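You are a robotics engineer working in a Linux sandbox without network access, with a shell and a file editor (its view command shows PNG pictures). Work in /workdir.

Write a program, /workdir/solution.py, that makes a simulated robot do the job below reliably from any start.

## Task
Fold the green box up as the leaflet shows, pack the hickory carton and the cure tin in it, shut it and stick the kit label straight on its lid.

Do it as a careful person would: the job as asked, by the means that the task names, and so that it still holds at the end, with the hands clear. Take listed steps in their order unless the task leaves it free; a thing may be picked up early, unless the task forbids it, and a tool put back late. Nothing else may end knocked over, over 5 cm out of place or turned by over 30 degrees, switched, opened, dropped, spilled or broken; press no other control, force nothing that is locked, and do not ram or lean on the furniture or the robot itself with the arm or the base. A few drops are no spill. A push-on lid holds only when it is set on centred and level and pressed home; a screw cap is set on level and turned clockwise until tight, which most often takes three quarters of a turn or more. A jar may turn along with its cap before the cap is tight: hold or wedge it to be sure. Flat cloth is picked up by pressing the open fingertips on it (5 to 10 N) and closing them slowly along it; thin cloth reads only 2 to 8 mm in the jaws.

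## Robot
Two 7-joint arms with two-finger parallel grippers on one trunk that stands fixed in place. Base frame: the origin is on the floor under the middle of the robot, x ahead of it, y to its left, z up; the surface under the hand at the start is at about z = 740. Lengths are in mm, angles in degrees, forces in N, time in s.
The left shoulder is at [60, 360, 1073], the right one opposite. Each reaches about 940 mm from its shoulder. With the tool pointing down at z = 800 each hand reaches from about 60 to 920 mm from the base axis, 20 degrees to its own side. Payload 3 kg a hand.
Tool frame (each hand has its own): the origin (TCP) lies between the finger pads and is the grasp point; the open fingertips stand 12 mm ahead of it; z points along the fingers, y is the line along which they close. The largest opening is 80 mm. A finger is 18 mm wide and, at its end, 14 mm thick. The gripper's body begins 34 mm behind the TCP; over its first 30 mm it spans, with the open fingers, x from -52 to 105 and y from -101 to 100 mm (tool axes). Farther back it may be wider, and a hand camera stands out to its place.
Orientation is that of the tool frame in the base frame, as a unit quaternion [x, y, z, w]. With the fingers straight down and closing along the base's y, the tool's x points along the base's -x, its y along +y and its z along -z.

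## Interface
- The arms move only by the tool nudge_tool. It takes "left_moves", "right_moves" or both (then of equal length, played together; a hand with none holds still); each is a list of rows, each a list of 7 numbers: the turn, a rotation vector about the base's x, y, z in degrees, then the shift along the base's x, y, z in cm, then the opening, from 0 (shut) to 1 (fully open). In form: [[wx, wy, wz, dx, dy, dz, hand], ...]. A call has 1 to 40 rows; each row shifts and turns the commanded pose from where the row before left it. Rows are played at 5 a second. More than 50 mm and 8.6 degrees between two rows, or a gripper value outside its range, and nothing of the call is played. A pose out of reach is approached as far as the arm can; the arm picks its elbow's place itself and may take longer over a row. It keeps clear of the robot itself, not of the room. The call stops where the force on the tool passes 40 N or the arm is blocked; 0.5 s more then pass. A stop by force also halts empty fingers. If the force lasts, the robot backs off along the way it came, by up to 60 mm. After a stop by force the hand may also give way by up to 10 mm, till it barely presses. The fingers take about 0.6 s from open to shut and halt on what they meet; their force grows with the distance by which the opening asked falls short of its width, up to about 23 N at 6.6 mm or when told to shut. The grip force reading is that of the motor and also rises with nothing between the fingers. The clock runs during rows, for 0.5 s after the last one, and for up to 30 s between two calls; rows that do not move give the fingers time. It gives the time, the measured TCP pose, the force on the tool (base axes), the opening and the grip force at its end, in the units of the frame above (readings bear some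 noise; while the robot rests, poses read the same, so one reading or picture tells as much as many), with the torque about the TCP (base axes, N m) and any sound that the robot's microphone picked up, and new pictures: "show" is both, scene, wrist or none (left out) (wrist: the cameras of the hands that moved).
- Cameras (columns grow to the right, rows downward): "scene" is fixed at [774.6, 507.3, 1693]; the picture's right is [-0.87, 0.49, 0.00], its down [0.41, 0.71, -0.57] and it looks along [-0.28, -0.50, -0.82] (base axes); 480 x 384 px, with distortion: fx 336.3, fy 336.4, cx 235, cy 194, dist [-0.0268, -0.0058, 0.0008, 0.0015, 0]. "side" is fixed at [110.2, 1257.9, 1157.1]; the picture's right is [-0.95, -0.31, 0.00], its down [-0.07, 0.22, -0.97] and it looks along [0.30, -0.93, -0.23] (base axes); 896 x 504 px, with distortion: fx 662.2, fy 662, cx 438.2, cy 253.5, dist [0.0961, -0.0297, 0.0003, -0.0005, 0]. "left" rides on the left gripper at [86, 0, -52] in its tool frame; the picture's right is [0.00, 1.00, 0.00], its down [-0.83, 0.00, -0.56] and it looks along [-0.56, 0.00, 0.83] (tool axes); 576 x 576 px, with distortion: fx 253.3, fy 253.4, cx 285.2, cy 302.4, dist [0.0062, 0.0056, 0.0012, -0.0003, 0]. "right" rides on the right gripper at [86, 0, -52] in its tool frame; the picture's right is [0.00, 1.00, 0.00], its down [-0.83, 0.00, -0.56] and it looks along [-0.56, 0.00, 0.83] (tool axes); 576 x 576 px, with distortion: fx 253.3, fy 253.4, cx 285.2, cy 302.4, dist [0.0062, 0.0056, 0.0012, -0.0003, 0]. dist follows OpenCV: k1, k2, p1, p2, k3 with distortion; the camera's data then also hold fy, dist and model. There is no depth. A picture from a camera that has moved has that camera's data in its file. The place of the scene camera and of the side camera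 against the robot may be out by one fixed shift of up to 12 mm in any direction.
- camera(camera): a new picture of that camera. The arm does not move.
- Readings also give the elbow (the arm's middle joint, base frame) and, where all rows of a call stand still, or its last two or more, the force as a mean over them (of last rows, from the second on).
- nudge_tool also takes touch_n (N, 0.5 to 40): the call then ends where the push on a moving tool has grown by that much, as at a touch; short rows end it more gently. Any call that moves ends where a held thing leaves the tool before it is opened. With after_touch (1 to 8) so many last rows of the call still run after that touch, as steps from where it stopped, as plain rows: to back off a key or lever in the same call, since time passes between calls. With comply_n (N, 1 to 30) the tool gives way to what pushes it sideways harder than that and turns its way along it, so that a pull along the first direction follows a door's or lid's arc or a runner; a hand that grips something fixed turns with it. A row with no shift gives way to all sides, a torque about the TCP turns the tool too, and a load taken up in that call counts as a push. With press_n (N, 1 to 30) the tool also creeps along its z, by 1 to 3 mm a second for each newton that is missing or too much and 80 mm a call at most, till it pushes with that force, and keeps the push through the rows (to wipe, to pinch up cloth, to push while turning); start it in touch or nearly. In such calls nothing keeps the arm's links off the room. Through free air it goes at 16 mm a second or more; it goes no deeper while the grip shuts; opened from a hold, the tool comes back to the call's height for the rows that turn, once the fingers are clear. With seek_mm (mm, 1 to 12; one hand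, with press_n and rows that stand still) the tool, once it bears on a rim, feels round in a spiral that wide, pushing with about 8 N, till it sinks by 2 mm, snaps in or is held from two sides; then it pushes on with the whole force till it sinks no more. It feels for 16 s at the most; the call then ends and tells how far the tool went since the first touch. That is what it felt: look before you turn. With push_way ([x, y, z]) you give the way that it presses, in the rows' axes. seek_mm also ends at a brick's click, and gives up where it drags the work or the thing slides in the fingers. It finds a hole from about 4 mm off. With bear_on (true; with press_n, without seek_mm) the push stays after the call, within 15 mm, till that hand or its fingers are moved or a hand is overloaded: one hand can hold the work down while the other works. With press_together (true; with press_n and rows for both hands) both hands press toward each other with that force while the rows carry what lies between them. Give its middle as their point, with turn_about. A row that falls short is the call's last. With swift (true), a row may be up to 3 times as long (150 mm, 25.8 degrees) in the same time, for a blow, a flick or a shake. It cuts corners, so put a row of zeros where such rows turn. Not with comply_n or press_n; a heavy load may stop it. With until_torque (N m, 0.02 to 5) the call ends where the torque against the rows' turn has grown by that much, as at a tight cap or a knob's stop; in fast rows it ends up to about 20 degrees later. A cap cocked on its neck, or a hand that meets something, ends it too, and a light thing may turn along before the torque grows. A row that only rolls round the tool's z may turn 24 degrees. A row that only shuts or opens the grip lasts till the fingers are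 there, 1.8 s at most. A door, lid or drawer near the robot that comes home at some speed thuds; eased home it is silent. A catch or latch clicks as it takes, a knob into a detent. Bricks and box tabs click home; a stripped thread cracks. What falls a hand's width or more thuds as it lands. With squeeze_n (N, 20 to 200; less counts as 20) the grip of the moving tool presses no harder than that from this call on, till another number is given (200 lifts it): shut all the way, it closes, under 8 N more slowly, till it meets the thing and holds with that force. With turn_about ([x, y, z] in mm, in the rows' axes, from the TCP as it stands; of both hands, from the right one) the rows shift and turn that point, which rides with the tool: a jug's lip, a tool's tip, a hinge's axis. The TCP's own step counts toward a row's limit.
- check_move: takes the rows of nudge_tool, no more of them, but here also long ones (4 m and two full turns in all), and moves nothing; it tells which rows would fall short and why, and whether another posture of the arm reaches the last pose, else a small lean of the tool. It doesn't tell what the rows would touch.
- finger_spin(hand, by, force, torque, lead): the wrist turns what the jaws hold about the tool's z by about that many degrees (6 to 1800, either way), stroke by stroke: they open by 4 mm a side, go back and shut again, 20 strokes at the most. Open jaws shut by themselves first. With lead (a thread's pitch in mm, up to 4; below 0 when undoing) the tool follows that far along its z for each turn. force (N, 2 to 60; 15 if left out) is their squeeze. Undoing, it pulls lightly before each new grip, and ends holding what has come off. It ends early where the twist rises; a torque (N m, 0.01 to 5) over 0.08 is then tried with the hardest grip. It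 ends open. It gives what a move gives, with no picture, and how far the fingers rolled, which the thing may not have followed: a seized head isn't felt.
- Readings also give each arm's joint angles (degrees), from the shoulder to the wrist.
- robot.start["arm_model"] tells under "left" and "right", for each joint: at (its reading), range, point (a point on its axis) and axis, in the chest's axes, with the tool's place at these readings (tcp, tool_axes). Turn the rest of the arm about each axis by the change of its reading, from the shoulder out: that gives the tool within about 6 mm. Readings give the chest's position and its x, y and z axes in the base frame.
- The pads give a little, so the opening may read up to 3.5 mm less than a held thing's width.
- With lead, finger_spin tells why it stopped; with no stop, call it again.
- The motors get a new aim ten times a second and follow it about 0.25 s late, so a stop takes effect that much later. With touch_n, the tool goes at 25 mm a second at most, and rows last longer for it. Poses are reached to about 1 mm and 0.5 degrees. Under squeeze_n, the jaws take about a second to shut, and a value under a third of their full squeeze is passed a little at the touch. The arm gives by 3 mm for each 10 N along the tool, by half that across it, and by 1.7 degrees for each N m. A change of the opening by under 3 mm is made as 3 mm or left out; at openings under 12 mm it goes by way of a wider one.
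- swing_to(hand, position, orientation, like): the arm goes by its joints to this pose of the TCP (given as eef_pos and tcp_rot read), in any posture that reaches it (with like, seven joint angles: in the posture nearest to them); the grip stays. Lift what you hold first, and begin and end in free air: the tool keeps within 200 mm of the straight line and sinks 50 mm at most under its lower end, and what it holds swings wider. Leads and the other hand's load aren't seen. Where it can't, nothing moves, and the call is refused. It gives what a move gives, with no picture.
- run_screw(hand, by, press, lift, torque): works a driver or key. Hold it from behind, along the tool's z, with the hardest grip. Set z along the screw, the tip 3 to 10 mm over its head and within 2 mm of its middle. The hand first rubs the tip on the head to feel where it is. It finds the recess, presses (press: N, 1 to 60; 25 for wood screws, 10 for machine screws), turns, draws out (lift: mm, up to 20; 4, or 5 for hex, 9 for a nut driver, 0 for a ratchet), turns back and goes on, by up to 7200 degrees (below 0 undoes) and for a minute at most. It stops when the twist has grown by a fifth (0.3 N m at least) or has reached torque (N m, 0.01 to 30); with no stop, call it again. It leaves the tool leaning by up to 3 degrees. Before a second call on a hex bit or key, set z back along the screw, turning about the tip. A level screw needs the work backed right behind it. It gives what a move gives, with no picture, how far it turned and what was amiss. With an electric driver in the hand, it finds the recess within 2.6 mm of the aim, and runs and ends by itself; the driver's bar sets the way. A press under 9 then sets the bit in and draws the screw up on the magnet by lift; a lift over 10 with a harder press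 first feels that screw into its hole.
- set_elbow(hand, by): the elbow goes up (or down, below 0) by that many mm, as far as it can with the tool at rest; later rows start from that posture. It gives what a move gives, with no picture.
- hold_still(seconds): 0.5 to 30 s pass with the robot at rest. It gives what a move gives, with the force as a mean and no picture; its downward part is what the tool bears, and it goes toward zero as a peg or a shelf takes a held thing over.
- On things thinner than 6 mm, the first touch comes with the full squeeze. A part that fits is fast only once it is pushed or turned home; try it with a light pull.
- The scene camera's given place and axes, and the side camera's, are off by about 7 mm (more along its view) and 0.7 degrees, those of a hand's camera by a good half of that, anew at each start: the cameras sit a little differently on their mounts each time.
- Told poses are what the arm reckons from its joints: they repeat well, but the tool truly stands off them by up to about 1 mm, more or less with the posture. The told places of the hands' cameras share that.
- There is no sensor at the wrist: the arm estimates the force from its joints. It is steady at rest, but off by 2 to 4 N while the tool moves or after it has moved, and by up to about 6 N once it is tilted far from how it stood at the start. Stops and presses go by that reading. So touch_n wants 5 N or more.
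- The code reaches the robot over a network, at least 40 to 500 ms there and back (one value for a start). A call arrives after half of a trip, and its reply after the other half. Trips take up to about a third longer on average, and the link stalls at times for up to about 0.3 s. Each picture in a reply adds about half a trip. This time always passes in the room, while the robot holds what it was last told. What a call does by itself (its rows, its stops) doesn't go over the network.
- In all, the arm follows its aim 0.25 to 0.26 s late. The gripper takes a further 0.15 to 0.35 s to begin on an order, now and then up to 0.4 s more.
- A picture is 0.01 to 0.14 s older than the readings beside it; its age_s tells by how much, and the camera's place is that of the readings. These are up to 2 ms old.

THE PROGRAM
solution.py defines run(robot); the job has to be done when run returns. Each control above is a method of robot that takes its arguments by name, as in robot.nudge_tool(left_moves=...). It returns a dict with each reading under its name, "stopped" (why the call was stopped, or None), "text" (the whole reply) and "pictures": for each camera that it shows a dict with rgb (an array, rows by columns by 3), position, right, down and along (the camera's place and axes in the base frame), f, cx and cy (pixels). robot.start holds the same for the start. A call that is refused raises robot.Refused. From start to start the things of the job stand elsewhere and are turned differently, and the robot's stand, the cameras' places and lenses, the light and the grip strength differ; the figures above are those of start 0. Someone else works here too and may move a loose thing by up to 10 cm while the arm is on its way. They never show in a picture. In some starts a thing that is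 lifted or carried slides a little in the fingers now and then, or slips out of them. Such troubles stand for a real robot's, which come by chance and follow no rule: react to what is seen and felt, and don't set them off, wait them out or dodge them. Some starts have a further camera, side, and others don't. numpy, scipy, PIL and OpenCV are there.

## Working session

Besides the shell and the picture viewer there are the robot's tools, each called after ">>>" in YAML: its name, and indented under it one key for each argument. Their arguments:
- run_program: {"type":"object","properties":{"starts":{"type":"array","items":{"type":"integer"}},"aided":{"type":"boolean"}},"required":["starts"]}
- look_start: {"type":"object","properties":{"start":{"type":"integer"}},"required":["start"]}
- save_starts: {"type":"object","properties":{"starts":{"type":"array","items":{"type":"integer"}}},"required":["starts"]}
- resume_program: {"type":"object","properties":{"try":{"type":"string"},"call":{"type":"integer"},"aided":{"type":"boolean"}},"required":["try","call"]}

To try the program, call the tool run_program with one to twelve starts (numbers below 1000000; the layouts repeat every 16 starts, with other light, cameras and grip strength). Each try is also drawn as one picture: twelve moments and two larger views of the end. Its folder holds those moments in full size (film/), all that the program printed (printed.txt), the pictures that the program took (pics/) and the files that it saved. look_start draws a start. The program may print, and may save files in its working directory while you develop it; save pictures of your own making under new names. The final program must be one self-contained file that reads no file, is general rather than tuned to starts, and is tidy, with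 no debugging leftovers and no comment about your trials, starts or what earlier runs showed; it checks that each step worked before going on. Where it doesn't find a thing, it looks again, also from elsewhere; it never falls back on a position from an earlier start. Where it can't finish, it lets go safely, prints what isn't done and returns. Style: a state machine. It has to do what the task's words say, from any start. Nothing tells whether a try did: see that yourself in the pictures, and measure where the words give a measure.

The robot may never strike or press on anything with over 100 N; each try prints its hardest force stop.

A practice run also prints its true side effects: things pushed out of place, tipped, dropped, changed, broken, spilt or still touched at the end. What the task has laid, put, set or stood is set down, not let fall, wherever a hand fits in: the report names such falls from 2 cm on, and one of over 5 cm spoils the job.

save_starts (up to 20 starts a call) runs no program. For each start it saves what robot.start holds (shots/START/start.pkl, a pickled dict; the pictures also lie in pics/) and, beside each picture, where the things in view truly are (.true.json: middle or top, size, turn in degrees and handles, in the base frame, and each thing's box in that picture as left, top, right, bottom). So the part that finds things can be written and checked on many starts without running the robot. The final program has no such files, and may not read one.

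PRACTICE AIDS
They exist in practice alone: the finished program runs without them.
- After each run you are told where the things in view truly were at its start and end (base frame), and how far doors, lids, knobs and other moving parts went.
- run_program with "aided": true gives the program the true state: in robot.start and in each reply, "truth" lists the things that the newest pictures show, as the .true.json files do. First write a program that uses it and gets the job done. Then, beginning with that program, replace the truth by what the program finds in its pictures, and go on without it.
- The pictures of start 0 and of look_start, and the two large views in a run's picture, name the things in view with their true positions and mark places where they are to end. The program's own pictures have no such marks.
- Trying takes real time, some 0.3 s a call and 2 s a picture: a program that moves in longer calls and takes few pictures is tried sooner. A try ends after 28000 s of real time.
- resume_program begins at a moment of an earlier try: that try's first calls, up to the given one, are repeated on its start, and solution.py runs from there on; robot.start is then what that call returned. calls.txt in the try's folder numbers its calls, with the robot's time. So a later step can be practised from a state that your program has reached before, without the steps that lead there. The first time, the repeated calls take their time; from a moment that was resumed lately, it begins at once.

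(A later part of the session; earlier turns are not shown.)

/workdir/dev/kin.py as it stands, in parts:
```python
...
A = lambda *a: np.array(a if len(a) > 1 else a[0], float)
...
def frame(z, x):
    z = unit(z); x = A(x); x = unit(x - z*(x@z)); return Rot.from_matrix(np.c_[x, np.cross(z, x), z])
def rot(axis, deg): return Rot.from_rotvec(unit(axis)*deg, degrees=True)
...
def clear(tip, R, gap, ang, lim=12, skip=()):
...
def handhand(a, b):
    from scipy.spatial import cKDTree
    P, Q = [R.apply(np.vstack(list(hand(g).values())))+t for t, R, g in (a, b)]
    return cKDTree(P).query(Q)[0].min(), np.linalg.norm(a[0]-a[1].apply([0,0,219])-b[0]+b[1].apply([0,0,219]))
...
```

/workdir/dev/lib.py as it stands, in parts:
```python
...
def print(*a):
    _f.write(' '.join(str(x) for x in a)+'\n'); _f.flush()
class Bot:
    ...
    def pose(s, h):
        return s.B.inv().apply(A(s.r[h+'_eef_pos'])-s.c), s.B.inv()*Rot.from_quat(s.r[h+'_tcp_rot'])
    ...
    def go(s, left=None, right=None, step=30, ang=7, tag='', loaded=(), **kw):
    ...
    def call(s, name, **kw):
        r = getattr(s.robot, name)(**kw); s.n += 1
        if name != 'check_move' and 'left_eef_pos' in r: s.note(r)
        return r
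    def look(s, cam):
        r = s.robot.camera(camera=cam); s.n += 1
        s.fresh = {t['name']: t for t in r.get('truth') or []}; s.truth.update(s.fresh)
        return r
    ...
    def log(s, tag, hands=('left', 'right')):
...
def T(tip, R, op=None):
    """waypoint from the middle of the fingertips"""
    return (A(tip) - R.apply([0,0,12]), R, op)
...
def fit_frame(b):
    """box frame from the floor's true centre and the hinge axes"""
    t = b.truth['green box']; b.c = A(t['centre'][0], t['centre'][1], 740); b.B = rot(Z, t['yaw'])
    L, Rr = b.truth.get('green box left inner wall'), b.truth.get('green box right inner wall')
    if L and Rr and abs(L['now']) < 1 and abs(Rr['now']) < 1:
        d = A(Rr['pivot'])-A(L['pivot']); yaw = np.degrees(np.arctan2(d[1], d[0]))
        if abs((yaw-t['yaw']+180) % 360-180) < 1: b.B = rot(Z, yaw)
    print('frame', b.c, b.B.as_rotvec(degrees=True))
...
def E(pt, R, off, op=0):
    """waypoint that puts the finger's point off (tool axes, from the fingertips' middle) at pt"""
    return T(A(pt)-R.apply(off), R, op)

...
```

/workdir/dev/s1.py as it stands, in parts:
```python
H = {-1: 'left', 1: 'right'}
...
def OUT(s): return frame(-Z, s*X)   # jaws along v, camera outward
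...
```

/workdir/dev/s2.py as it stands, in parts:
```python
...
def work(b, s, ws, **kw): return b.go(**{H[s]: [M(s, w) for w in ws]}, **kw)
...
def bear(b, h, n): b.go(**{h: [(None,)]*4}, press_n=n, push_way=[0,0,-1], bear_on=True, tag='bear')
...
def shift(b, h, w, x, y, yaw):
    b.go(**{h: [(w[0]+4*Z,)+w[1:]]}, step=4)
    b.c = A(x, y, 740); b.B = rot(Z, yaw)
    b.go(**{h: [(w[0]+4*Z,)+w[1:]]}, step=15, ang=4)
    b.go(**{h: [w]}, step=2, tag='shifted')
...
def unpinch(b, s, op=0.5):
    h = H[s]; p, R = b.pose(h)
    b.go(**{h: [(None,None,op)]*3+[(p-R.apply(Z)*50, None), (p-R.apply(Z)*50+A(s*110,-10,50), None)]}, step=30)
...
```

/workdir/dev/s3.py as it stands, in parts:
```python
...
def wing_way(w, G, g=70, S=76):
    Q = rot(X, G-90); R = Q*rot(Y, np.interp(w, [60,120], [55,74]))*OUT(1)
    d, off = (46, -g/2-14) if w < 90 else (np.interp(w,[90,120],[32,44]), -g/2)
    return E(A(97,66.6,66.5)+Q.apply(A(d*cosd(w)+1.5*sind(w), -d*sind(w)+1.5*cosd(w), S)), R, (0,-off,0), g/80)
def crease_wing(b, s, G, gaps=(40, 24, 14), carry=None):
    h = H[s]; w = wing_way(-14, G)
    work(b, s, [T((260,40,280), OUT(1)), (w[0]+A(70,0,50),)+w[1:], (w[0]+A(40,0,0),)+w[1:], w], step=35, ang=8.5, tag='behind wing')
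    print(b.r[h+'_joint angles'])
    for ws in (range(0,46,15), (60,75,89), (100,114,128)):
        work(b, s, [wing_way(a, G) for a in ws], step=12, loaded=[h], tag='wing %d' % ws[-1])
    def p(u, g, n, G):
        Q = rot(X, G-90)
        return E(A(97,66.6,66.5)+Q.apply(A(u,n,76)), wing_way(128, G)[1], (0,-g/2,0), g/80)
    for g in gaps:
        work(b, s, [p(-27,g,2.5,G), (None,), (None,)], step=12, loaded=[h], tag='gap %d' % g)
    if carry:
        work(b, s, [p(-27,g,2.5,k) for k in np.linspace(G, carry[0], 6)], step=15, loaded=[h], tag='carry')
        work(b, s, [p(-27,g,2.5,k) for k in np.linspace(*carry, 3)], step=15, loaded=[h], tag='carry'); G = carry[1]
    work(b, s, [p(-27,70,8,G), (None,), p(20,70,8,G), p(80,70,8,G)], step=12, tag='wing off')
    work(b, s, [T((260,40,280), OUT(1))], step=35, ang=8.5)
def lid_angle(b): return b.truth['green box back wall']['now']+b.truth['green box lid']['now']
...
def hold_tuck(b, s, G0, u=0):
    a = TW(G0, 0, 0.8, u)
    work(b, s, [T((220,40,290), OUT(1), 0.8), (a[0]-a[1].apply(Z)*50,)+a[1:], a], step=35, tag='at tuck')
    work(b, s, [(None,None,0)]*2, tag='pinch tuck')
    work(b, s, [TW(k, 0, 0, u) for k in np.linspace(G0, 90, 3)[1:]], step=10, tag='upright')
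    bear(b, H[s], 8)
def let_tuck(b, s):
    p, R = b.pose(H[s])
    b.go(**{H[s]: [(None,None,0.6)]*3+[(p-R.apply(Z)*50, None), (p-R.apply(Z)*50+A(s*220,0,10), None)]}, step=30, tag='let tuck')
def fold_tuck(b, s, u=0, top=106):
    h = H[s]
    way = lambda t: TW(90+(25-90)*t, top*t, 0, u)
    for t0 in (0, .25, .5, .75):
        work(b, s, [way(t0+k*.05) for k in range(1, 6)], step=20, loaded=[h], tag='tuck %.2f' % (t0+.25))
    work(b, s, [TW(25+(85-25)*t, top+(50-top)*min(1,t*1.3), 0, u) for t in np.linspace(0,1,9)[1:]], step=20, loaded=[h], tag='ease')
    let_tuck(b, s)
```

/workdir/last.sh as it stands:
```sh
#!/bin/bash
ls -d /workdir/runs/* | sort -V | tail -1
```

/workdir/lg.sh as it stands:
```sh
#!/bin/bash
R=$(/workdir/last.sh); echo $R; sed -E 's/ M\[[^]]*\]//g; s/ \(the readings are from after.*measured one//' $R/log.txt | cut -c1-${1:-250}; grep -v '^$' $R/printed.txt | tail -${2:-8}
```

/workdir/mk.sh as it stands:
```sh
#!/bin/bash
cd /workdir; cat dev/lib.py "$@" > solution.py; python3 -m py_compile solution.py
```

```bash
cd /workdir; python3 - <<'EOF'
s=open('dev/s3.py').read()
a=s.index('    def p(u, g, n, G):'); e=s.index('    work(b, s, [T((260,40,280), OUT(1))], step=35, ang=8.5)')
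s=s[:a]+'''    squeeze_wing(b, s, G, gaps)
def squeeze_wing(b, s, G, gaps):
    h = H[s]
    def p(u, g):
        return T(A(97,66.6,66.5)+rot(X, G-90).apply(A(u,-2,76)), wing_way(128, G)[1], g/80)
    for g in gaps:
        work(b, s, [p(-27,g), (None,), (None,)], step=12, loaded=[h], tag='gap %d' % g)
    work(b, s, [p(-27,60), (None,), (None,), p(20,60), p(80,60)], step=12, tag='wing off')
'''+s[e:]
s=s.replace("np.linspace(G0, 90, 3)[1:]], step=10, tag='upright')\n    bear(b, H[s], 8)","np.linspace(G0, 101, 3)[1:]], step=10, tag='upright')\n    bear(b, H[s], 8)")
s=s.replace("TW(90+(25-90)*t","TW(101+(25-101)*t")
open('dev/s3.py','w').write(s)
EOF
cat > dev/x.py <<'EOF'
def main(b):
    b.look('scene'); fit_frame(b)
    shift(b, 'left', b.pose('left')+(0,), 500, 200, -90); fit_frame(b)
    unpinch(b, -1)
    hold_tuck(b, -1, 98); fit_frame(b)
    crease_wing(b, 1, 101, (40,22,11))
    let_tuck(b, -1)
    hold_tuck(b, 1, 99); fit_frame(b)
    crease_wing(b, -1, 101, (40,22,11))
    work(b, -1, [T((260,-40,200), DOWN)], step=40)
    b.look('side'); b.log('side')
EOF
./mk.sh dev/s1.py dev/s2.py dev/s3.py dev/x.py
cat > tmp/k5.py <<'EOF'
import sys; sys.path.insert(0,'/workdir/dev')
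from kin import *
DOWN = frame(-Z, -Y); OUT = lambda s: frame(-Z, s*X)
def TW(G, tau, u=0, d=36):
    return A(u,66.6,66.5)+rot(X,G).apply(129.4*Y)+rot(X,G+tau).apply(d*Y), rot(X,G+tau-90)*OUT(1)
holds = {'front': (A(-60,-66.6,42), rot(Y,-10)*OUT(-1), 3), 'front30': (A(-70,-66.6,42), rot(Y,-30)*OUT(-1), 3), 'side': (A(-105,-45,48), rot(X,30)*DOWN, 10), 'top': (A(-108,-45,68), rot(Y,-35)*DOWN, 0),'top2': (A(-108,-45,68), rot(Y,-25)*OUT(-1), 0), 'ftop': (A(-60,-70,68), rot(X,25)*DOWN, 0)}
for k,hd in holds.items():
  for u in (0,30):
    out=[]
    for t in (0,.5,1):
        G=101+(25-101)*t; tau=106*t
        ang = dict(F=90,B=90,RO=90,RT=90,RI=90,LO=90,LT=90,LI=90,RFe=90,LFe=90,RBe=90,LBe=90,lid=G-90,tuck=tau,Lw=90,Rw=90)
        w=TW(G,tau,u)
        out.append((clear(hd[0],hd[1],hd[2],ang,12,('F','LO','LT','LI','LFe')), clear(*w,3,ang,12,('tuck',)), A(handhand(w+(3,),hd))))
    print(k,u,out)
EOF
python3 tmp/k5.py
```

```text
front 0 [(['body-Lw -1', 'wrist-Lw 9'], [], array([ 16. , 218.7])), (['body-Lw 6'], [], array([ 28.2, 198.8])), ([], [], array([ 14.9, 140.2]))]
front 30 [(['body-Lw -1', 'wrist-Lw 9'], [], array([ 45.3, 233.7])), (['body-Lw 6'], [], array([ 54.8, 215.2])), ([], [], array([ 43.6, 162.6]))]
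front30 0 [(['body-F 6', 'body-LO 5', 'body-LT 5', 'body-LI 8', 'body-LFe 7', 'body-LBe 8', 'body-Lw -1'], [], array([ 90.5, 284.3])), (['body-F 6', 'body-LO 5', 'body-LT 5', 'body-LI 8', 'body-LFe 7', 'body-LBe 8', 'body-Lw 6'], [], array([ 84.2, 266.1])), (['body-F 6', 'body-LO 5', 'body-LT 5', 'body-LI 8', 'body-LFe 7', 'body-LBe 8'], [], array([ 45.7, 214.1]))]
front30 30 [(['body-F 6', 'body-LO 5', 'body-LT 5', 'body-LI 8', 'body-LFe 7', 'body-LBe 8', 'body-Lw -1'], [], array([116.5, 304.1])), (['body-F 6', 'body-LO 5', 'body-LT 5', 'body-LI 8', 'body-LFe 7', 'body-LBe 8', 'body-Lw 6'], [], array([104.8, 287.2])), (['body-F 6', 'body-LO 5', 'body-LT 5', 'body-LI 8', 'body-LFe 7', 'body-LBe 8'], [], array([ 71.4, 239.9]))]
side 0 [([], [], array([ 59.1, 274.5])), ([], [], array([ 89.3, 263.3])), ([], [], array([ 77.4, 214.6]))]
side 30 [([], [], array([ 81.4, 287.3])), ([], [], array([ 89.7, 276.6])), ([], [], array([ 77.5, 230.8]))]
top 0 [(['body-Lw 4'], [], array([ 69.4, 307.6])), ([], [], array([ 46.6, 291.1])), ([], [], array([ 32.9, 250.5]))]
top 30 [(['body-Lw 4'], [], array([ 93.6, 331. ])), ([], [], array([ 70.4, 315.7])), ([], [], array([ 56.7, 278.7]))]
top2 0 [(['body-lid 1', 'body-Lw 1'], [], array([ 99.6, 270.4])), (['body-Lw 1'], [], array([ 83.2, 254. ])), ([], [], array([ 68.4, 215. ]))]
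top2 30 [(['body-lid 1', 'body-Lw 1'], [], array([125. , 293.4])), (['body-Lw 1'], [], array([109.2, 278.3])), ([], [], array([ 95.9, 243.3]))]
ftop 0 [([], [], array([ 32.7, 243.6])), ([], [], array([ 72.5, 235.6])), ([], [], array([ 64.8, 194.7]))]
ftop 30 [([], [], array([ 47.5, 252.6])), ([], [], array([ 82.9, 244.9])), ([], [], array([ 76.3, 205.9]))]
```

>>> resume_program:
  try: "052_start13"
  call: 184
  aided: true

```text
start 13: the program ran to its end; ended at 529 s after 34 calls; force stops 0; side effects: ck box flap is still touched; picture: runs/058_start13/film.png
truly, at the start (base frame, mm): green box middle [557.0, 101.0, 741.0], turned -84.0 degrees; hickory carton middle [721.0, 413.0, 750.0], turned -80.0 degrees; green box inside top [561.0, 101.0, 743.0], turned -84.0 degrees; cure tin middle [501.0, 439.0, 750.0], turned 119.0 degrees; kit label middle [673.0, -256.0, 815.0], turned -63.0 degrees; green box right wall top middle [577.0, -75.0, 741.0], turned to 0.0 degrees (shut 90.0, open 0.0); green box right inner wall middle [581.0, -110.0, 741.0], turned to 0.0 degrees (shut 90.0, open 0.0); green box right outer wall middle [573.0, -40.0, 741.0], turned to 0.0 degrees (shut 90.0, open 0.0); green box right front ear middle [475.0, -44.0, 741.0], turned to -0.0 degrees (shut 90.0, open 0.0); green box right back ear middle [669.0, -23.0, 741.0], turned to 0.0 degrees (shut 90.0, open 0.0); label feeder middle [697.0, -245.0, 777.0], turned -63.0 degrees; green box front wall middle [459.0, 90.0, 741.0], turned to 0.0 degrees (shut 90.0, open 0.0); green box back wall middle [656.0, 111.0, 741.0], turned to -0.0 degrees (shut 90.0, open 0.0); green box left inner wall middle [534.0, 311.0, 741.0], turned to 0.0 degrees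 (shut 90.0, open 0.0); green box right lid wing middle [767.0, 2.0, 741.0], turned to 0.0 degrees (shut 90.0, open 0.0); green box left wall top middle [538.0, 276.0, 741.0], turned to 0.0 degrees (shut 90.0, open 0.0)
truly, at the end (base frame, mm): green box middle [508.0, 199.0, 742.0], turned -90.0 degrees; hickory carton middle [513.0, 159.0, 754.0], turned 0.0 degrees; green box inside top [512.0, 199.0, 743.0], turned -90.0 degrees; cure tin middle [513.0, 582.0, 750.0], turned 91.0 degrees; kit label middle [673.0, -256.0, 815.0], turned -63.0 degrees; green box tuck flap middle [535.0, 199.0, 960.0], turned to -3.4 degrees (shut 90.0, open 0.0); green box lid middle [558.0, 199.0, 869.0], turned to 15.0 degrees (shut 90.0, open 0.0); green box left lid wing middle [534.0, 295.0, 864.0], turned to 92.5 degrees (shut 90.0, open 0.0); green box right lid wing middle [534.0, 102.0, 864.0], turned to 89.7 degrees (shut 90.0, open 0.0); green box right wall top middle [508.0, 94.0, 807.0], turned to 89.4 degrees (shut 90.0, open 0.0); green box left wall top middle [508.0, 305.0, 807.0], turned to 89.3 degrees (shut 90.0, open 0.0); green box back wall middle [575.0, 199.0, 774.0], turned to 89.9 degrees (shut 90.0, open 0.0); green box front wall middle [441.0, 200.0, 774.0], turned to 89.8 degrees (shut 90.0, open 0.0); green box right inner wall middle [508.0, 98.0, 775.0], turned to 89.9 degrees (shut 90.0, open 0.0); green box left inner wall middle [508.0, 301.0, 775.0], turned to 90.0 degrees (shut 90.0, open 0.0); green box left back ear middle [545.0, 305.0, 773.0], turned to 89.6 degrees (shut 90.0, open 0.0)
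truly, parts that move: green box right wall top turns from 90 (shut) to 0 (open) degrees: 0 at the start, 0 to 89.5 on the way, 89.4 at the end; green box right inner wall turns from 90 (shut) to 0 (open) degrees: 0 at the start, 0 to 89.9 on the way, 89.9 at the end; green box right outer wall turns from 90 (shut) to 0 (open) degrees: 0 at the start, 0 to 89.6 on the way, 89.6 at the end; green box right front ear turns from 90 (shut) to 0 (open) degrees: -0 at the start, -0 to -0 on the way, -0 at the end; green box right back ear turns from 90 (shut) to 0 (open) degrees: 0 at the start, 0 to 0 on the way, 0 at the end; green box front wall turns from 90 (shut) to 0 (open) degrees: 0 at the start, 0 to 89.8 on the way, 89.8 at the end; green box back wall turns from 90 (shut) to 0 (open) degrees: -0 at the start, -0 to 90.1 on the way, 89.9 at the end; green box left inner wall turns from 90 (shut) to 0 (open) degrees: 0 at the start, 0 to 90.1 on the way, 90 at the end
```

```bash
cd /workdir; ./lg.sh
```

```text
/workdir/runs/058_start13
frame [502.0 91.0 740.0] [-0.0 -0.0 -84.0]
#4 shifted t=454 | l[-104.4 -39.7 45.0] F[-0.3 0.7 0.8] g9.6 ## F=90 B=89 lid=9 LFe=90 LBe=90 LO=90 LT=90 RT=90 LI=90 RI=90 box[1 0 2] y-90 t0
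frame [500.0 199.0 740.0] [-0.0 -0.0 -90.0]
#6 at tuck t=463 | l[-0.9 43.4 230.1] F[1.0 1.2 1.8] g63.6 ## F=90 B=89 lid=9 LBe=90 LT=89 RT=90 LI=90 RI=90 box[-1 1 1] y-90 t0
#7 pinch tuck t=465 | l[-0.9 43.5 229.9] F[1.0 1.4 1.3] g2.8 ## F=90 B=89 lid=9 LBe=90 LT=89 RT=90 LI=90 RI=90 box[-1 1 1] y-90 t0
#8 upright t=467 | l[0.1 35.3 228.4] F[0.6 1.1 0.0] g2.8 ## F=90 B=90 lid=11 LBe=90 LT=89 RT=90 LI=90 RI=90 box[0 -1 2] y-90 t0
#9 bear t=468 | l[0.6 35.4 228.1] F[-2.2 -0.7 8.9] g2.8 ## F=90 B=90 lid=13 LBe=90 LT=89 RT=90 LI=90 RI=90 box[0 -1 3] y-90 t1
frame [499.0 199.0 740.0] [-0.0 -0.0 -90.0]
#10 behind wing t=473 | r[142.1 113.0 152.2] F[-0.2 -2.9 2.5] g70.0 ## F=90 B=90 lid=12 RO=90 LT=89 RT=89 LI=90 RI=90 box[0 0 3] y-90 t1
[-10.6, 42.0, 48.9, 111.0, 67.9, 17.8, -137.0]
#11 wing 45 t=476 | r[131.2 70.3 144.7] F[-1.0 0.0 3.4] g69.2 ## F=90 B=90 lid=12 RO=90 LT=89 RT=89 LI=90 RI=90 Rw=47 box[0 1 2] y-90 t0
#12 wing 89 t=478 | r[100.0 55.3 142.3] F[0.5 -3.5 1.8] g70.0 ## F=90 B=90 lid=12 RO=90 LT=89 RT=89 LI=90 RI=90 Rw=93 box[-1 1 2] y-91 t0
#13 wing 128 t=479 | r[72.1 52.0 141.3] F[0.2 -3.7 2.3] g70.0 ## F=90 B=90 lid=12 LBe=90 RO=90 LT=89 RT=89 RI=90 Rw=129 box[0 1 2] y-91 t1
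#14 gap 40 t=481 | r[70.4 50.3 140.2] F[-1.7 -5.5 1.0] g40.4 ## F=90 B=90 lid=13 LBe=90 RO=90 LT=89 RT=89 RI=90 Rw=141 box[0 4 2] y-90 t0
#15 gap 22 t=483 | r[70.6 50.1 140.3] F[-1.9 -5.6 1.3] g22.8 ## F=90 B=90 lid=14 LBe=90 RO=90 LT=89 RT=89 RI=90 Rw=151 box[0 6 2] y-90 t0
#16 gap 11 t=485 | r[70.5 51.1 140.7] F[-2.8 -0.4 2.5] g12.0 ## F=90 B=90 lid=13 tuck=-2 LBe=90 RO=90 LT=89 RT=89 RI=90 Rw=163 box[0 6 1] y-90 t0
#17 wing off t=488 | r[176.6 49.6 140.8] F[-2.1 -3.8 2.8] g59.8 ## F=90 B=90 lid=13 tuck=-2 RO=90 LT=89 RT=89 LI=90 RI=90 Rw=90 box[0 6 2] y-90 t0
#19 let tuck t=495 | l[-219.7 26.0 281.8] F[2.4 0.2 1.1] g47.6 ## lid=12 LFe=90 LBe=90 LO=90 RO=90 LT=89 RT=89 LI=90 Rw=90 box[0 6 1] y-90 t0
#20 at tuck t=498 | r[-0.1 40.6 229.5] F[-1.7 0.0 0.7] g63.8 ## F=90 B=90 lid=12 LBe=90 LT=89 RT=89 LI=90 RI=90 Rw=90 box[0 6 1] y-90 t0
#21 pinch tuck t=501 | r[0.2 40.8 229.9] F[-1.8 0.6 0.6] g2.8 ## F=90 B=90 lid=11 tuck=-2 LBe=90 LT=89 RT=89 LI=90 RI=90 Rw=90 box[0 5 1] y-90 t0
#22 upright t=502 | r[0.0 34.9 228.7] F[-1.6 1.2 1.7] g2.8 ## F=90 B=90 lid=13 LBe=90 LT=89 RT=89 LI=90 RI=90 Rw=90 box[0 4 1] y-90 t0
#23 bear t=504 | r[0.0 35.0 228.7] F[1.4 0.1 7.4] g2.8 ## F=90 B=90 lid=12 LBe=90 LT=89 RT=89 LI=90 RI=90 Rw=90 box[0 4 2] y-90 t0
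frame [503.0 199.0 740.0] [-0.0 -0.0 -90.0]
#24 behind wing t=507 | l[-140.5 112.9 152.4] F[-1.3 -0.7 -0.2] g69.6 ## B=90 lid=13 LFe=90 LBe=90 LO=90 LT=89 RT=89 LI=90 Rw=90 box[0 0 2] y-90 t0
[17.8, 27.4, -34.0, 119.7, 74.4, 77.3, -156.9]
#25 wing 45 t=510 | l[-131.8 69.7 144.5] F[-3.6 0.9 -1.0] g69.2 ## B=90 lid=13 tuck=-2 LFe=90 LBe=90 LO=90 LT=89 RT=89 LI=90 Lw=42 Rw=90 box[1 0 2] y-89 t0
#26 wing 89 t=511 | l[-99.6 55.6 142.4] F[-2.8 0.3 -1.6] g69.6 ## F=90 B=90 lid=13 LFe=90 LBe=90 LO=90 LT=89 LI=90 Lw=94 Rw=90 box[1 0 2] y-89 t0
#27 wing 128 t=513 | l[-71.1 51.3 140.6] F[-1.9 -2.2 -1.9] g69.8 ## F=90 B=90 lid=13 LFe=90 LBe=90 LO=90 LT=89 LI=90 Lw=133 Rw=90 box[1 0 2] y-89 t0
#28 gap 40 t=514 | l[-69.9 50.5 141.0] F[-1.2 -2.2 -1.6] g40.4 ## F=90 B=90 lid=13 LFe=90 LBe=90 LO=90 LT=89 LI=90 Lw=147 Rw=90 box[0 2 2] y-90 t0
#29 gap 22 t=516 | l[-69.8 50.1 141.1] F[-0.6 -2.2 -1.2] g22.8 ## F=90 B=90 lid=14 LFe=90 LBe=90 LO=90 LT=89 LI=90 Lw=158 Rw=90 box[0 3 2] y-91 t0
#30 gap 11 t=518 | l[-69.5 49.5 141.3] F[-0.5 -1.6 -1.7] g11.2 ## F=90 B=90 lid=14 tuck=-2 LFe=90 LBe=90 LO=90 LT=89 LI=90 Lw=167 Rw=90 box[-1 4 2] y-91 t0
#31 wing off t=522 | l[-177.3 50.9 139.9] F[0.4 -1.6 0.6] g60.2 ## B=90 lid=14 tuck=-3 LFe=90 LBe=90 LO=90 LT=89 RT=89 LI=90 Lw=92 Rw=90 box[0 4 2] y-91 t0
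#34 side t=528 | l[-260.2 -40.1 199.3] F[0.3 -0.6 2.4] g60.2 | r[-0.8 30.8 227.0] F[0.2 -0.6 7.9] g2.8 ## F=90 B=90 lid=15 tuck=-3 RO=90 LT=89 RT=89 LI=90 RI=90 Lw=92 Rw=90 box[0 5 2] y-90 t0
```

```bash
cd /workdir; cat >> dev/s3.py <<'EOF'
def shut_way(G, tau, g=30):
    phi = G+tau; d, y = (51, g/2) if phi < 180 else (37, g/2+14)
    p = A(0,66.6,66.5)+rot(X,G).apply(129.4*Y)+rot(X,phi).apply(A(0,d,-1.5))
    return E(p, OUT(1), (0,-y,0), g/80)
def shut(b, G0, t0):
    s = -1; h = 'left'; w = shut_way(G0, t0-15)
    RB = rot(X,-30)*frame(-Z, Y)
    b.go(right=[T((260,150,260), frame(-Z, X+Y), 1), T((150,200,120), RB, 1), T((0,150,50), RB, 1)], step=35, tag='wait')
    work(b, s, [T((200,0,300), OUT(1), 30/80), (w[0]+40*Z,)+w[1:], w], step=35, tag='over tuck')
    lin = lambda a, c, n: [shut_way(*k) for k in np.linspace(a, c, n+1)[1:]]
    work(b, s, lin((G0,t0-15), (G0,t0), 2)+lin((G0,t0), (100,79), 5), step=8, loaded=[h], tag='level')
    work(b, s, lin((100,81), (118,90), 5), step=8, loaded=[h], tag='half')
    b.go(right=[T((0,78,40), RB, 1)], step=15, tag='backstop')
    work(b, s, lin((118,90), (135,104), 5), step=8, loaded=[h], tag='45')
    work(b, s, lin((135,104), (148,110), 5), step=8, loaded=[h], tag='32')
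    work(b, s, lin((148,110), (157,110), 4), step=8, loaded=[h], tag='entry')
    work(b, s, lin((157,110), (162,106), 3), step=8, loaded=[h], tag='in')
    b.look('side')
    F = lambda v, z: E((0,v,z), OUT(1), (0,-29,0), 30/80)
    work(b, s, [F(-73,70), F(-73,50)], step=6, tag='palm')
    b.go(right=[T((0,150,60), RB, 1), T((150,200,120), RB, 1)], step=30)
    work(b, s, [F(-73,28)], step=6, tag='palm')
    b.go(**{h: [(None,)]*8}, press_n=15, push_way=[0,0,-1], tag='press')
    work(b, s, [F(-80,110), F(-120,160)], step=15, tag='off')
    b.call('hold_still', seconds=3); b.log('rest')
EOF
cat > dev/x.py <<'EOF'
def main(b):
    b.look('scene'); fit_frame(b)
    R = rot(X, 30)*DOWN
    work(b, -1, [T((105, -85, 125), R, 0.5), T((105, -45, 48), R, 0.5)], step=30)
    work(b, -1, [(None, None, 0)]*2, tag='pinch side'); bear(b, 'left', 10)
    fold_tuck(b, 1)
    shift(b, 'left', b.pose('left')+(0,), 490, 50, -90)
    unpinch(b, -1); b.look('side'); b.log('before'); fit_frame(b)
    shut(b, lid_angle(b), b.truth['green box tuck flap']['now'])
    b.look('side'); b.log('side')
EOF
./mk.sh dev/s1.py dev/s2.py dev/s3.py dev/x.py; tail -2 runs/058_start13/calls.txt
```

```text
217 527.7 s nudge_tool
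218 528.1 s camera
```

>>> resume_program:
  try: "058_start13"
  call: 217
  aided: true

```text
start 13: the program ran to its end; ended at 562 s after 14 calls; force stops 0; side effects: none; picture: runs/059_start13/film.png
truly, at the start (base frame, mm): green box middle [557.0, 101.0, 741.0], turned -84.0 degrees; hickory carton middle [721.0, 413.0, 750.0], turned -80.0 degrees; green box inside top [561.0, 101.0, 743.0], turned -84.0 degrees; cure tin middle [501.0, 439.0, 750.0], turned 119.0 degrees; kit label middle [673.0, -256.0, 815.0], turned -63.0 degrees; green box right wall top middle [577.0, -75.0, 741.0], turned to 0.0 degrees (shut 90.0, open 0.0); green box right inner wall middle [581.0, -110.0, 741.0], turned to 0.0 degrees (shut 90.0, open 0.0); green box right outer wall middle [573.0, -40.0, 741.0], turned to 0.0 degrees (shut 90.0, open 0.0); green box right front ear middle [475.0, -44.0, 741.0], turned to -0.0 degrees (shut 90.0, open 0.0); green box right back ear middle [669.0, -23.0, 741.0], turned to 0.0 degrees (shut 90.0, open 0.0); label feeder middle [697.0, -245.0, 777.0], turned -63.0 degrees; green box front wall middle [459.0, 90.0, 741.0], turned to 0.0 degrees (shut 90.0, open 0.0); green box back wall middle [656.0, 111.0, 741.0], turned to -0.0 degrees (shut 90.0, open 0.0); green box left inner wall middle [534.0, 311.0, 741.0], turned to 0.0 degrees (shut 90.0, open 0.0); green box right lid wing middle [767.0, 2.0, 741.0], turned to 0.0 degrees (shut 90.0, open 0.0); green box left wall top middle [538.0, 276.0, 741.0], turned to 0.0 degrees (shut 90.0, open 0.0)
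truly, at the end (base frame, mm): green box middle [488.0, 50.0, 741.0], turned -90.0 degrees; hickory carton middle [493.0, 10.0, 753.0], turned 1.0 degrees; green box inside top [492.0, 50.0, 743.0], turned -90.0 degrees; cure tin middle [513.0, 582.0, 750.0], turned 91.0 degrees; kit label middle [673.0, -256.0, 815.0], turned -63.0 degrees; green box left wall top middle [487.0, 155.0, 807.0], turned to 89.1 degrees (shut 90.0, open 0.0); green box left front ear middle [450.0, 155.0, 773.0], turned to 89.6 degrees (shut 90.0, open 0.0); green box tuck flap middle [586.0, 51.0, 952.0], turned to 53.2 degrees (shut 90.0, open 0.0); green box left outer wall middle [487.0, 159.0, 774.0], turned to 89.6 degrees (shut 90.0, open 0.0); green box left inner wall middle [487.0, 151.0, 775.0], turned to 90.3 degrees (shut 90.0, open 0.0); green box right lid wing middle [556.0, -47.0, 877.0], turned to 89.5 degrees (shut 90.0, open 0.0); green box left back ear middle [523.0, 155.0, 772.0], turned to 89.6 degrees (shut 90.0, open 0.0); green box left lid wing middle [555.0, 146.0, 877.0], turned to 92.4 degrees (shut 90.0, open 0.0); green box front wall middle [421.0, 50.0, 774.0], turned to 89.1 degrees (shut 90.0, open 0.0); green box lid middle [577.0, 51.0, 867.0], turned to -22.6 degrees (shut 90.0, open 0.0); green box right wall top middle [488.0, -55.0, 807.0], turned to 89.4 degrees (shut 90.0, open 0.0)
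truly, parts that move: green box right wall top turns from 90 (shut) to 0 (open) degrees: 0 at the start, 0 to 89.5 on the way, 89.4 at the end; green box right inner wall turns from 90 (shut) to 0 (open) degrees: 0 at the start, 0 to 90 on the way, 90 at the end; green box right outer wall turns from 90 (shut) to 0 (open) degrees: 0 at the start, 0 to 89.6 on the way, 89.6 at the end; green box right front ear turns from 90 (shut) to 0 (open) degrees: -0 at the start, -0 to -0 on the way, -0 at the end; green box right back ear turns from 90 (shut) to 0 (open) degrees: 0 at the start, 0 to 0 on the way, 0 at the end; green box front wall turns from 90 (shut) to 0 (open) degrees: 0 at the start, 0 to 89.8 on the way, 89.1 at the end; green box back wall turns from 90 (shut) to 0 (open) degrees: -0 at the start, -0 to 91.2 on the way, 91 at the end; green box left inner wall turns from 90 (shut) to 0 (open) degrees: 0 at the start, 0 to 90.4 on the way, 90.3 at the end
```

```bash
cd /workdir; ./lg.sh
```

```text
/workdir/runs/059_start13
frame [508.0 199.0 740.0] [-0.0 -0.0 -90.0]
#3 pinch side t=535 | l[-105.4 -44.7 47.4] F[3.0 1.4 -0.5] g9.6 ## F=88 B=90 lid=16 tuck=-4 LFe=90 LBe=90 LO=90 LT=90 LI=90 Lw=92 Rw=90 box[0 0 2] y-90 t0
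#4 bear t=537 | l[-105.3 -45.2 46.8] F[0.5 0.7 12.1] g9.6 ## F=88 B=90 lid=15 tuck=-4 LFe=90 LBe=90 LO=90 LT=90 LI=90 Lw=92 Rw=90 box[0 0 1] y-90 t0
#5 tuck 0.25 t=539 | r[-0.7 71.7 230.6] F[-1.1 -1.3 8.9] g2.8 ## F=88 B=86 tuck=21 LFe=90 LBe=90 LO=90 LT=90 LI=90 Lw=92 Rw=90 box[0 0 1] y-90 t0
#6 tuck 0.50 t=541 | r[-1.1 109.7 216.5] F[-2.1 2.4 11.0] g2.8 ## F=88 B=86 lid=-21 tuck=50 LFe=90 LBe=90 LO=90 LT=90 LI=90 Lw=92 Rw=90 box[0 0 1] y-90 t0
#7 tuck 0.75 t=543 | r[-1.0 140.5 188.0] F[-2.6 3.5 8.5] g2.8 ## F=88 B=87 lid=-42 tuck=79 LFe=90 LBe=90 LO=90 LT=90 LI=90 Lw=92 Rw=90 box[0 0 1] y-90 t0
#8 tuck 1.00 t=545 | r[1.0 161.6 146.8] F[-1.8 4.5 6.7] g2.8 ## F=88 B=88 lid=-64 tuck=107 LFe=90 LBe=90 LO=90 LT=90 LI=90 Lw=92 Rw=90 box[0 -1 1] y-90 t0
#9 ease t=548 | r[0.4 53.8 219.8] F[1.6 2.9 8.0] g2.8 ## F=88 B=91 lid=-8 tuck=54 LFe=90 LBe=90 LO=90 LT=90 LI=90 Lw=92 Rw=90 box[0 -1 1] y-90 t0
#10 let tuck t=552 | r[221.5 17.2 261.3] F[-1.5 2.3 2.3] g48.0 ## F=88 B=91 lid=-22 LFe=90 LBe=90 LO=90 LT=90 LI=90 RI=90 Lw=92 Rw=90 box[0 -2 2] y-90 t0
#13 shifted t=559 | l[-105.3 -45.8 46.8] F[2.0 0.3 -0.1] g9.6 ## F=88 B=91 lid=-22 tuck=53 LFe=90 LBe=90 LO=90 LT=90 LI=90 Lw=92 Rw=90 box[0 -1 2] y-90 t0
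#14  t=562 | l[-143.0 -73.8 107.0] F[3.5 0.4 1.0] g39.6 STOP: short || left hand out of reach, approached as far as the arm can: row 7 (row 7: the arm would meet the robot's body; short by 8.0 mm and 0.0 degrees) ## F=89 lid=-23 tuck=53 LFe=90 LBe=90
abort stopped
```

```bash
cd /workdir; python3 - <<'EOF'
s=open('dev/s3.py').read()
s=s.replace("lin((G0,t0-15), (G0,t0), 2)+lin((G0,t0), (100,79), 5), step=8, loaded=[h], tag='level')","lin((G0,t0-15), (G0,t0), 2)+lin((G0,t0), (88,t0+10), 5), step=8, loaded=[h], tag='fwd')\n    work(b, s, lin((88,t0+10), (100,79), 5), step=8, loaded=[h], tag='level')")
open('dev/s3.py','w').write(s)
EOF
cat > dev/x.py <<'EOF'
def main(b):
    b.look('scene'); fit_frame(b)
    work(b, -1, [(None,None,0.5)]*3+[T((105,-60,90), rot(X,25)*DOWN), T((230,-40,130), DOWN)], step=30)
    b.look('side'); b.log('before'); fit_frame(b)
    shut(b, 68.4, 53)
    b.look('side'); b.log('side')
EOF
./mk.sh dev/s1.py dev/s2.py dev/s3.py dev/x.py; tail -2 runs/059_start13/calls.txt
```

```text
230 558.9 s nudge_tool
231 561.6 s nudge_tool
```

>>> resume_program:
  try: "059_start13"
  call: 230
  aided: true

```text
start 13: the program ran to its end; ended at 570 s after 4 calls; force stops 0; side effects: none; picture: runs/060_start13/film.png
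truly, at the start (base frame, mm): green box middle [557.0, 101.0, 741.0], turned -84.0 degrees; hickory carton middle [721.0, 413.0, 750.0], turned -80.0 degrees; green box inside top [561.0, 101.0, 743.0], turned -84.0 degrees; cure tin middle [501.0, 439.0, 750.0], turned 119.0 degrees; kit label middle [673.0, -256.0, 815.0], turned -63.0 degrees; green box right wall top middle [577.0, -75.0, 741.0], turned to 0.0 degrees (shut 90.0, open 0.0); green box right inner wall middle [581.0, -110.0, 741.0], turned to 0.0 degrees (shut 90.0, open 0.0); green box right outer wall middle [573.0, -40.0, 741.0], turned to 0.0 degrees (shut 90.0, open 0.0); green box right front ear middle [475.0, -44.0, 741.0], turned to -0.0 degrees (shut 90.0, open 0.0); green box right back ear middle [669.0, -23.0, 741.0], turned to 0.0 degrees (shut 90.0, open 0.0); label feeder middle [697.0, -245.0, 777.0], turned -63.0 degrees; green box front wall middle [459.0, 90.0, 741.0], turned to 0.0 degrees (shut 90.0, open 0.0); green box back wall middle [656.0, 111.0, 741.0], turned to -0.0 degrees (shut 90.0, open 0.0); green box left inner wall middle [534.0, 311.0, 741.0], turned to 0.0 degrees (shut 90.0, open 0.0); green box right lid wing middle [767.0, 2.0, 741.0], turned to 0.0 degrees (shut 90.0, open 0.0); green box left wall top middle [538.0, 276.0, 741.0], turned to 0.0 degrees (shut 90.0, open 0.0)
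truly, at the end (base frame, mm): green box middle [488.0, 50.0, 741.0], turned -90.0 degrees; hickory carton middle [493.0, 10.0, 753.0], turned 1.0 degrees; cure tin middle [513.0, 582.0, 750.0], turned 91.0 degrees; kit label middle [673.0, -256.0, 815.0], turned -63.0 degrees; green box lid middle [577.0, 50.0, 867.0], turned to -22.6 degrees (shut 90.0, open 0.0); green box back wall middle [554.0, 50.0, 774.0], turned to 90.9 degrees (shut 90.0, open 0.0); green box right lid wing middle [556.0, -47.0, 877.0], turned to 89.5 degrees (shut 90.0, open 0.0); green box left wall top middle [488.0, 155.0, 807.0], turned to 89.1 degrees (shut 90.0, open 0.0); green box tuck flap middle [586.0, 50.0, 952.0], turned to 53.2 degrees (shut 90.0, open 0.0); green box left lid wing middle [555.0, 146.0, 877.0], turned to 92.4 degrees (shut 90.0, open 0.0); green box left outer wall middle [487.0, 159.0, 774.0], turned to 89.6 degrees (shut 90.0, open 0.0); green box left inner wall middle [488.0, 151.0, 775.0], turned to 90.3 degrees (shut 90.0, open 0.0); green box left back ear middle [524.0, 155.0, 772.0], turned to 89.6 degrees (shut 90.0, open 0.0); green box right wall top middle [488.0, -55.0, 807.0], turned to 89.4 degrees (shut 90.0, open 0.0); green box right inner wall middle [488.0, -51.0, 775.0], turned to 90.0 degrees (shut 90.0, open 0.0); green box right outer wall middle [488.0, -59.0, 774.0], turned to 89.6 degrees (shut 90.0, open 0.0)
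truly, parts that move: green box right wall top turns from 90 (shut) to 0 (open) degrees: 0 at the start, 0 to 89.4 on the way, 89.4 at the end; green box right inner wall turns from 90 (shut) to 0 (open) degrees: 0 at the start, 0 to 90 on the way, 90 at the end; green box right outer wall turns from 90 (shut) to 0 (open) degrees: 0 at the start, 0 to 89.6 on the way, 89.6 at the end; green box right front ear turns from 90 (shut) to 0 (open) degrees: -0 at the start, -0 to 89.6 on the way, 89.6 at the end; green box right back ear turns from 90 (shut) to 0 (open) degrees: 0 at the start, 0 to 0 on the way, 0 at the end; green box front wall turns from 90 (shut) to 0 (open) degrees: 0 at the start, 0 to 89.8 on the way, 87.8 at the end; green box back wall turns from 90 (shut) to 0 (open) degrees: -0 at the start, -0 to 91.2 on the way, 90.9 at the end; green box left inner wall turns from 90 (shut) to 0 (open) degrees: 0 at the start, 0 to 90.4 on the way, 90.3 at the end
```

```bash
cd /workdir; ./lg.sh
```

```text
/workdir/runs/060_start13
frame [489.0 50.0 740.0] [-0.0 -0.0 -90.0]
#3 before t=564 | l[-230.0 -38.9 129.4] F[1.1 1.6 2.5] g39.6 | r[71.8 35.9 261.2] F[-1.7 1.8 1.9] g48.0 ## lid=-23 tuck=53 LFe=90 LBe=90 LO=90 LT=89 RT=89 LI=90 RI=90 Lw=92 Rw=90 box[0 -1 1] y-90 t0
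frame [488.0 50.0 740.0] [-0.0 -0.0 -90.0]
#4 wait t=570 | r[16.0 154.4 57.0] F[-1.5 -1.5 -1.3] g80.0 STOP: short || right hand out of reach, approached as far as the arm can: row 22 (row 22: the arm is stretched; short by 19.0 mm and 0.0 degrees) ## B=91 lid=-23 tuck=53 LFe=90 LBe=90 LO=90 L
abort stopped
```

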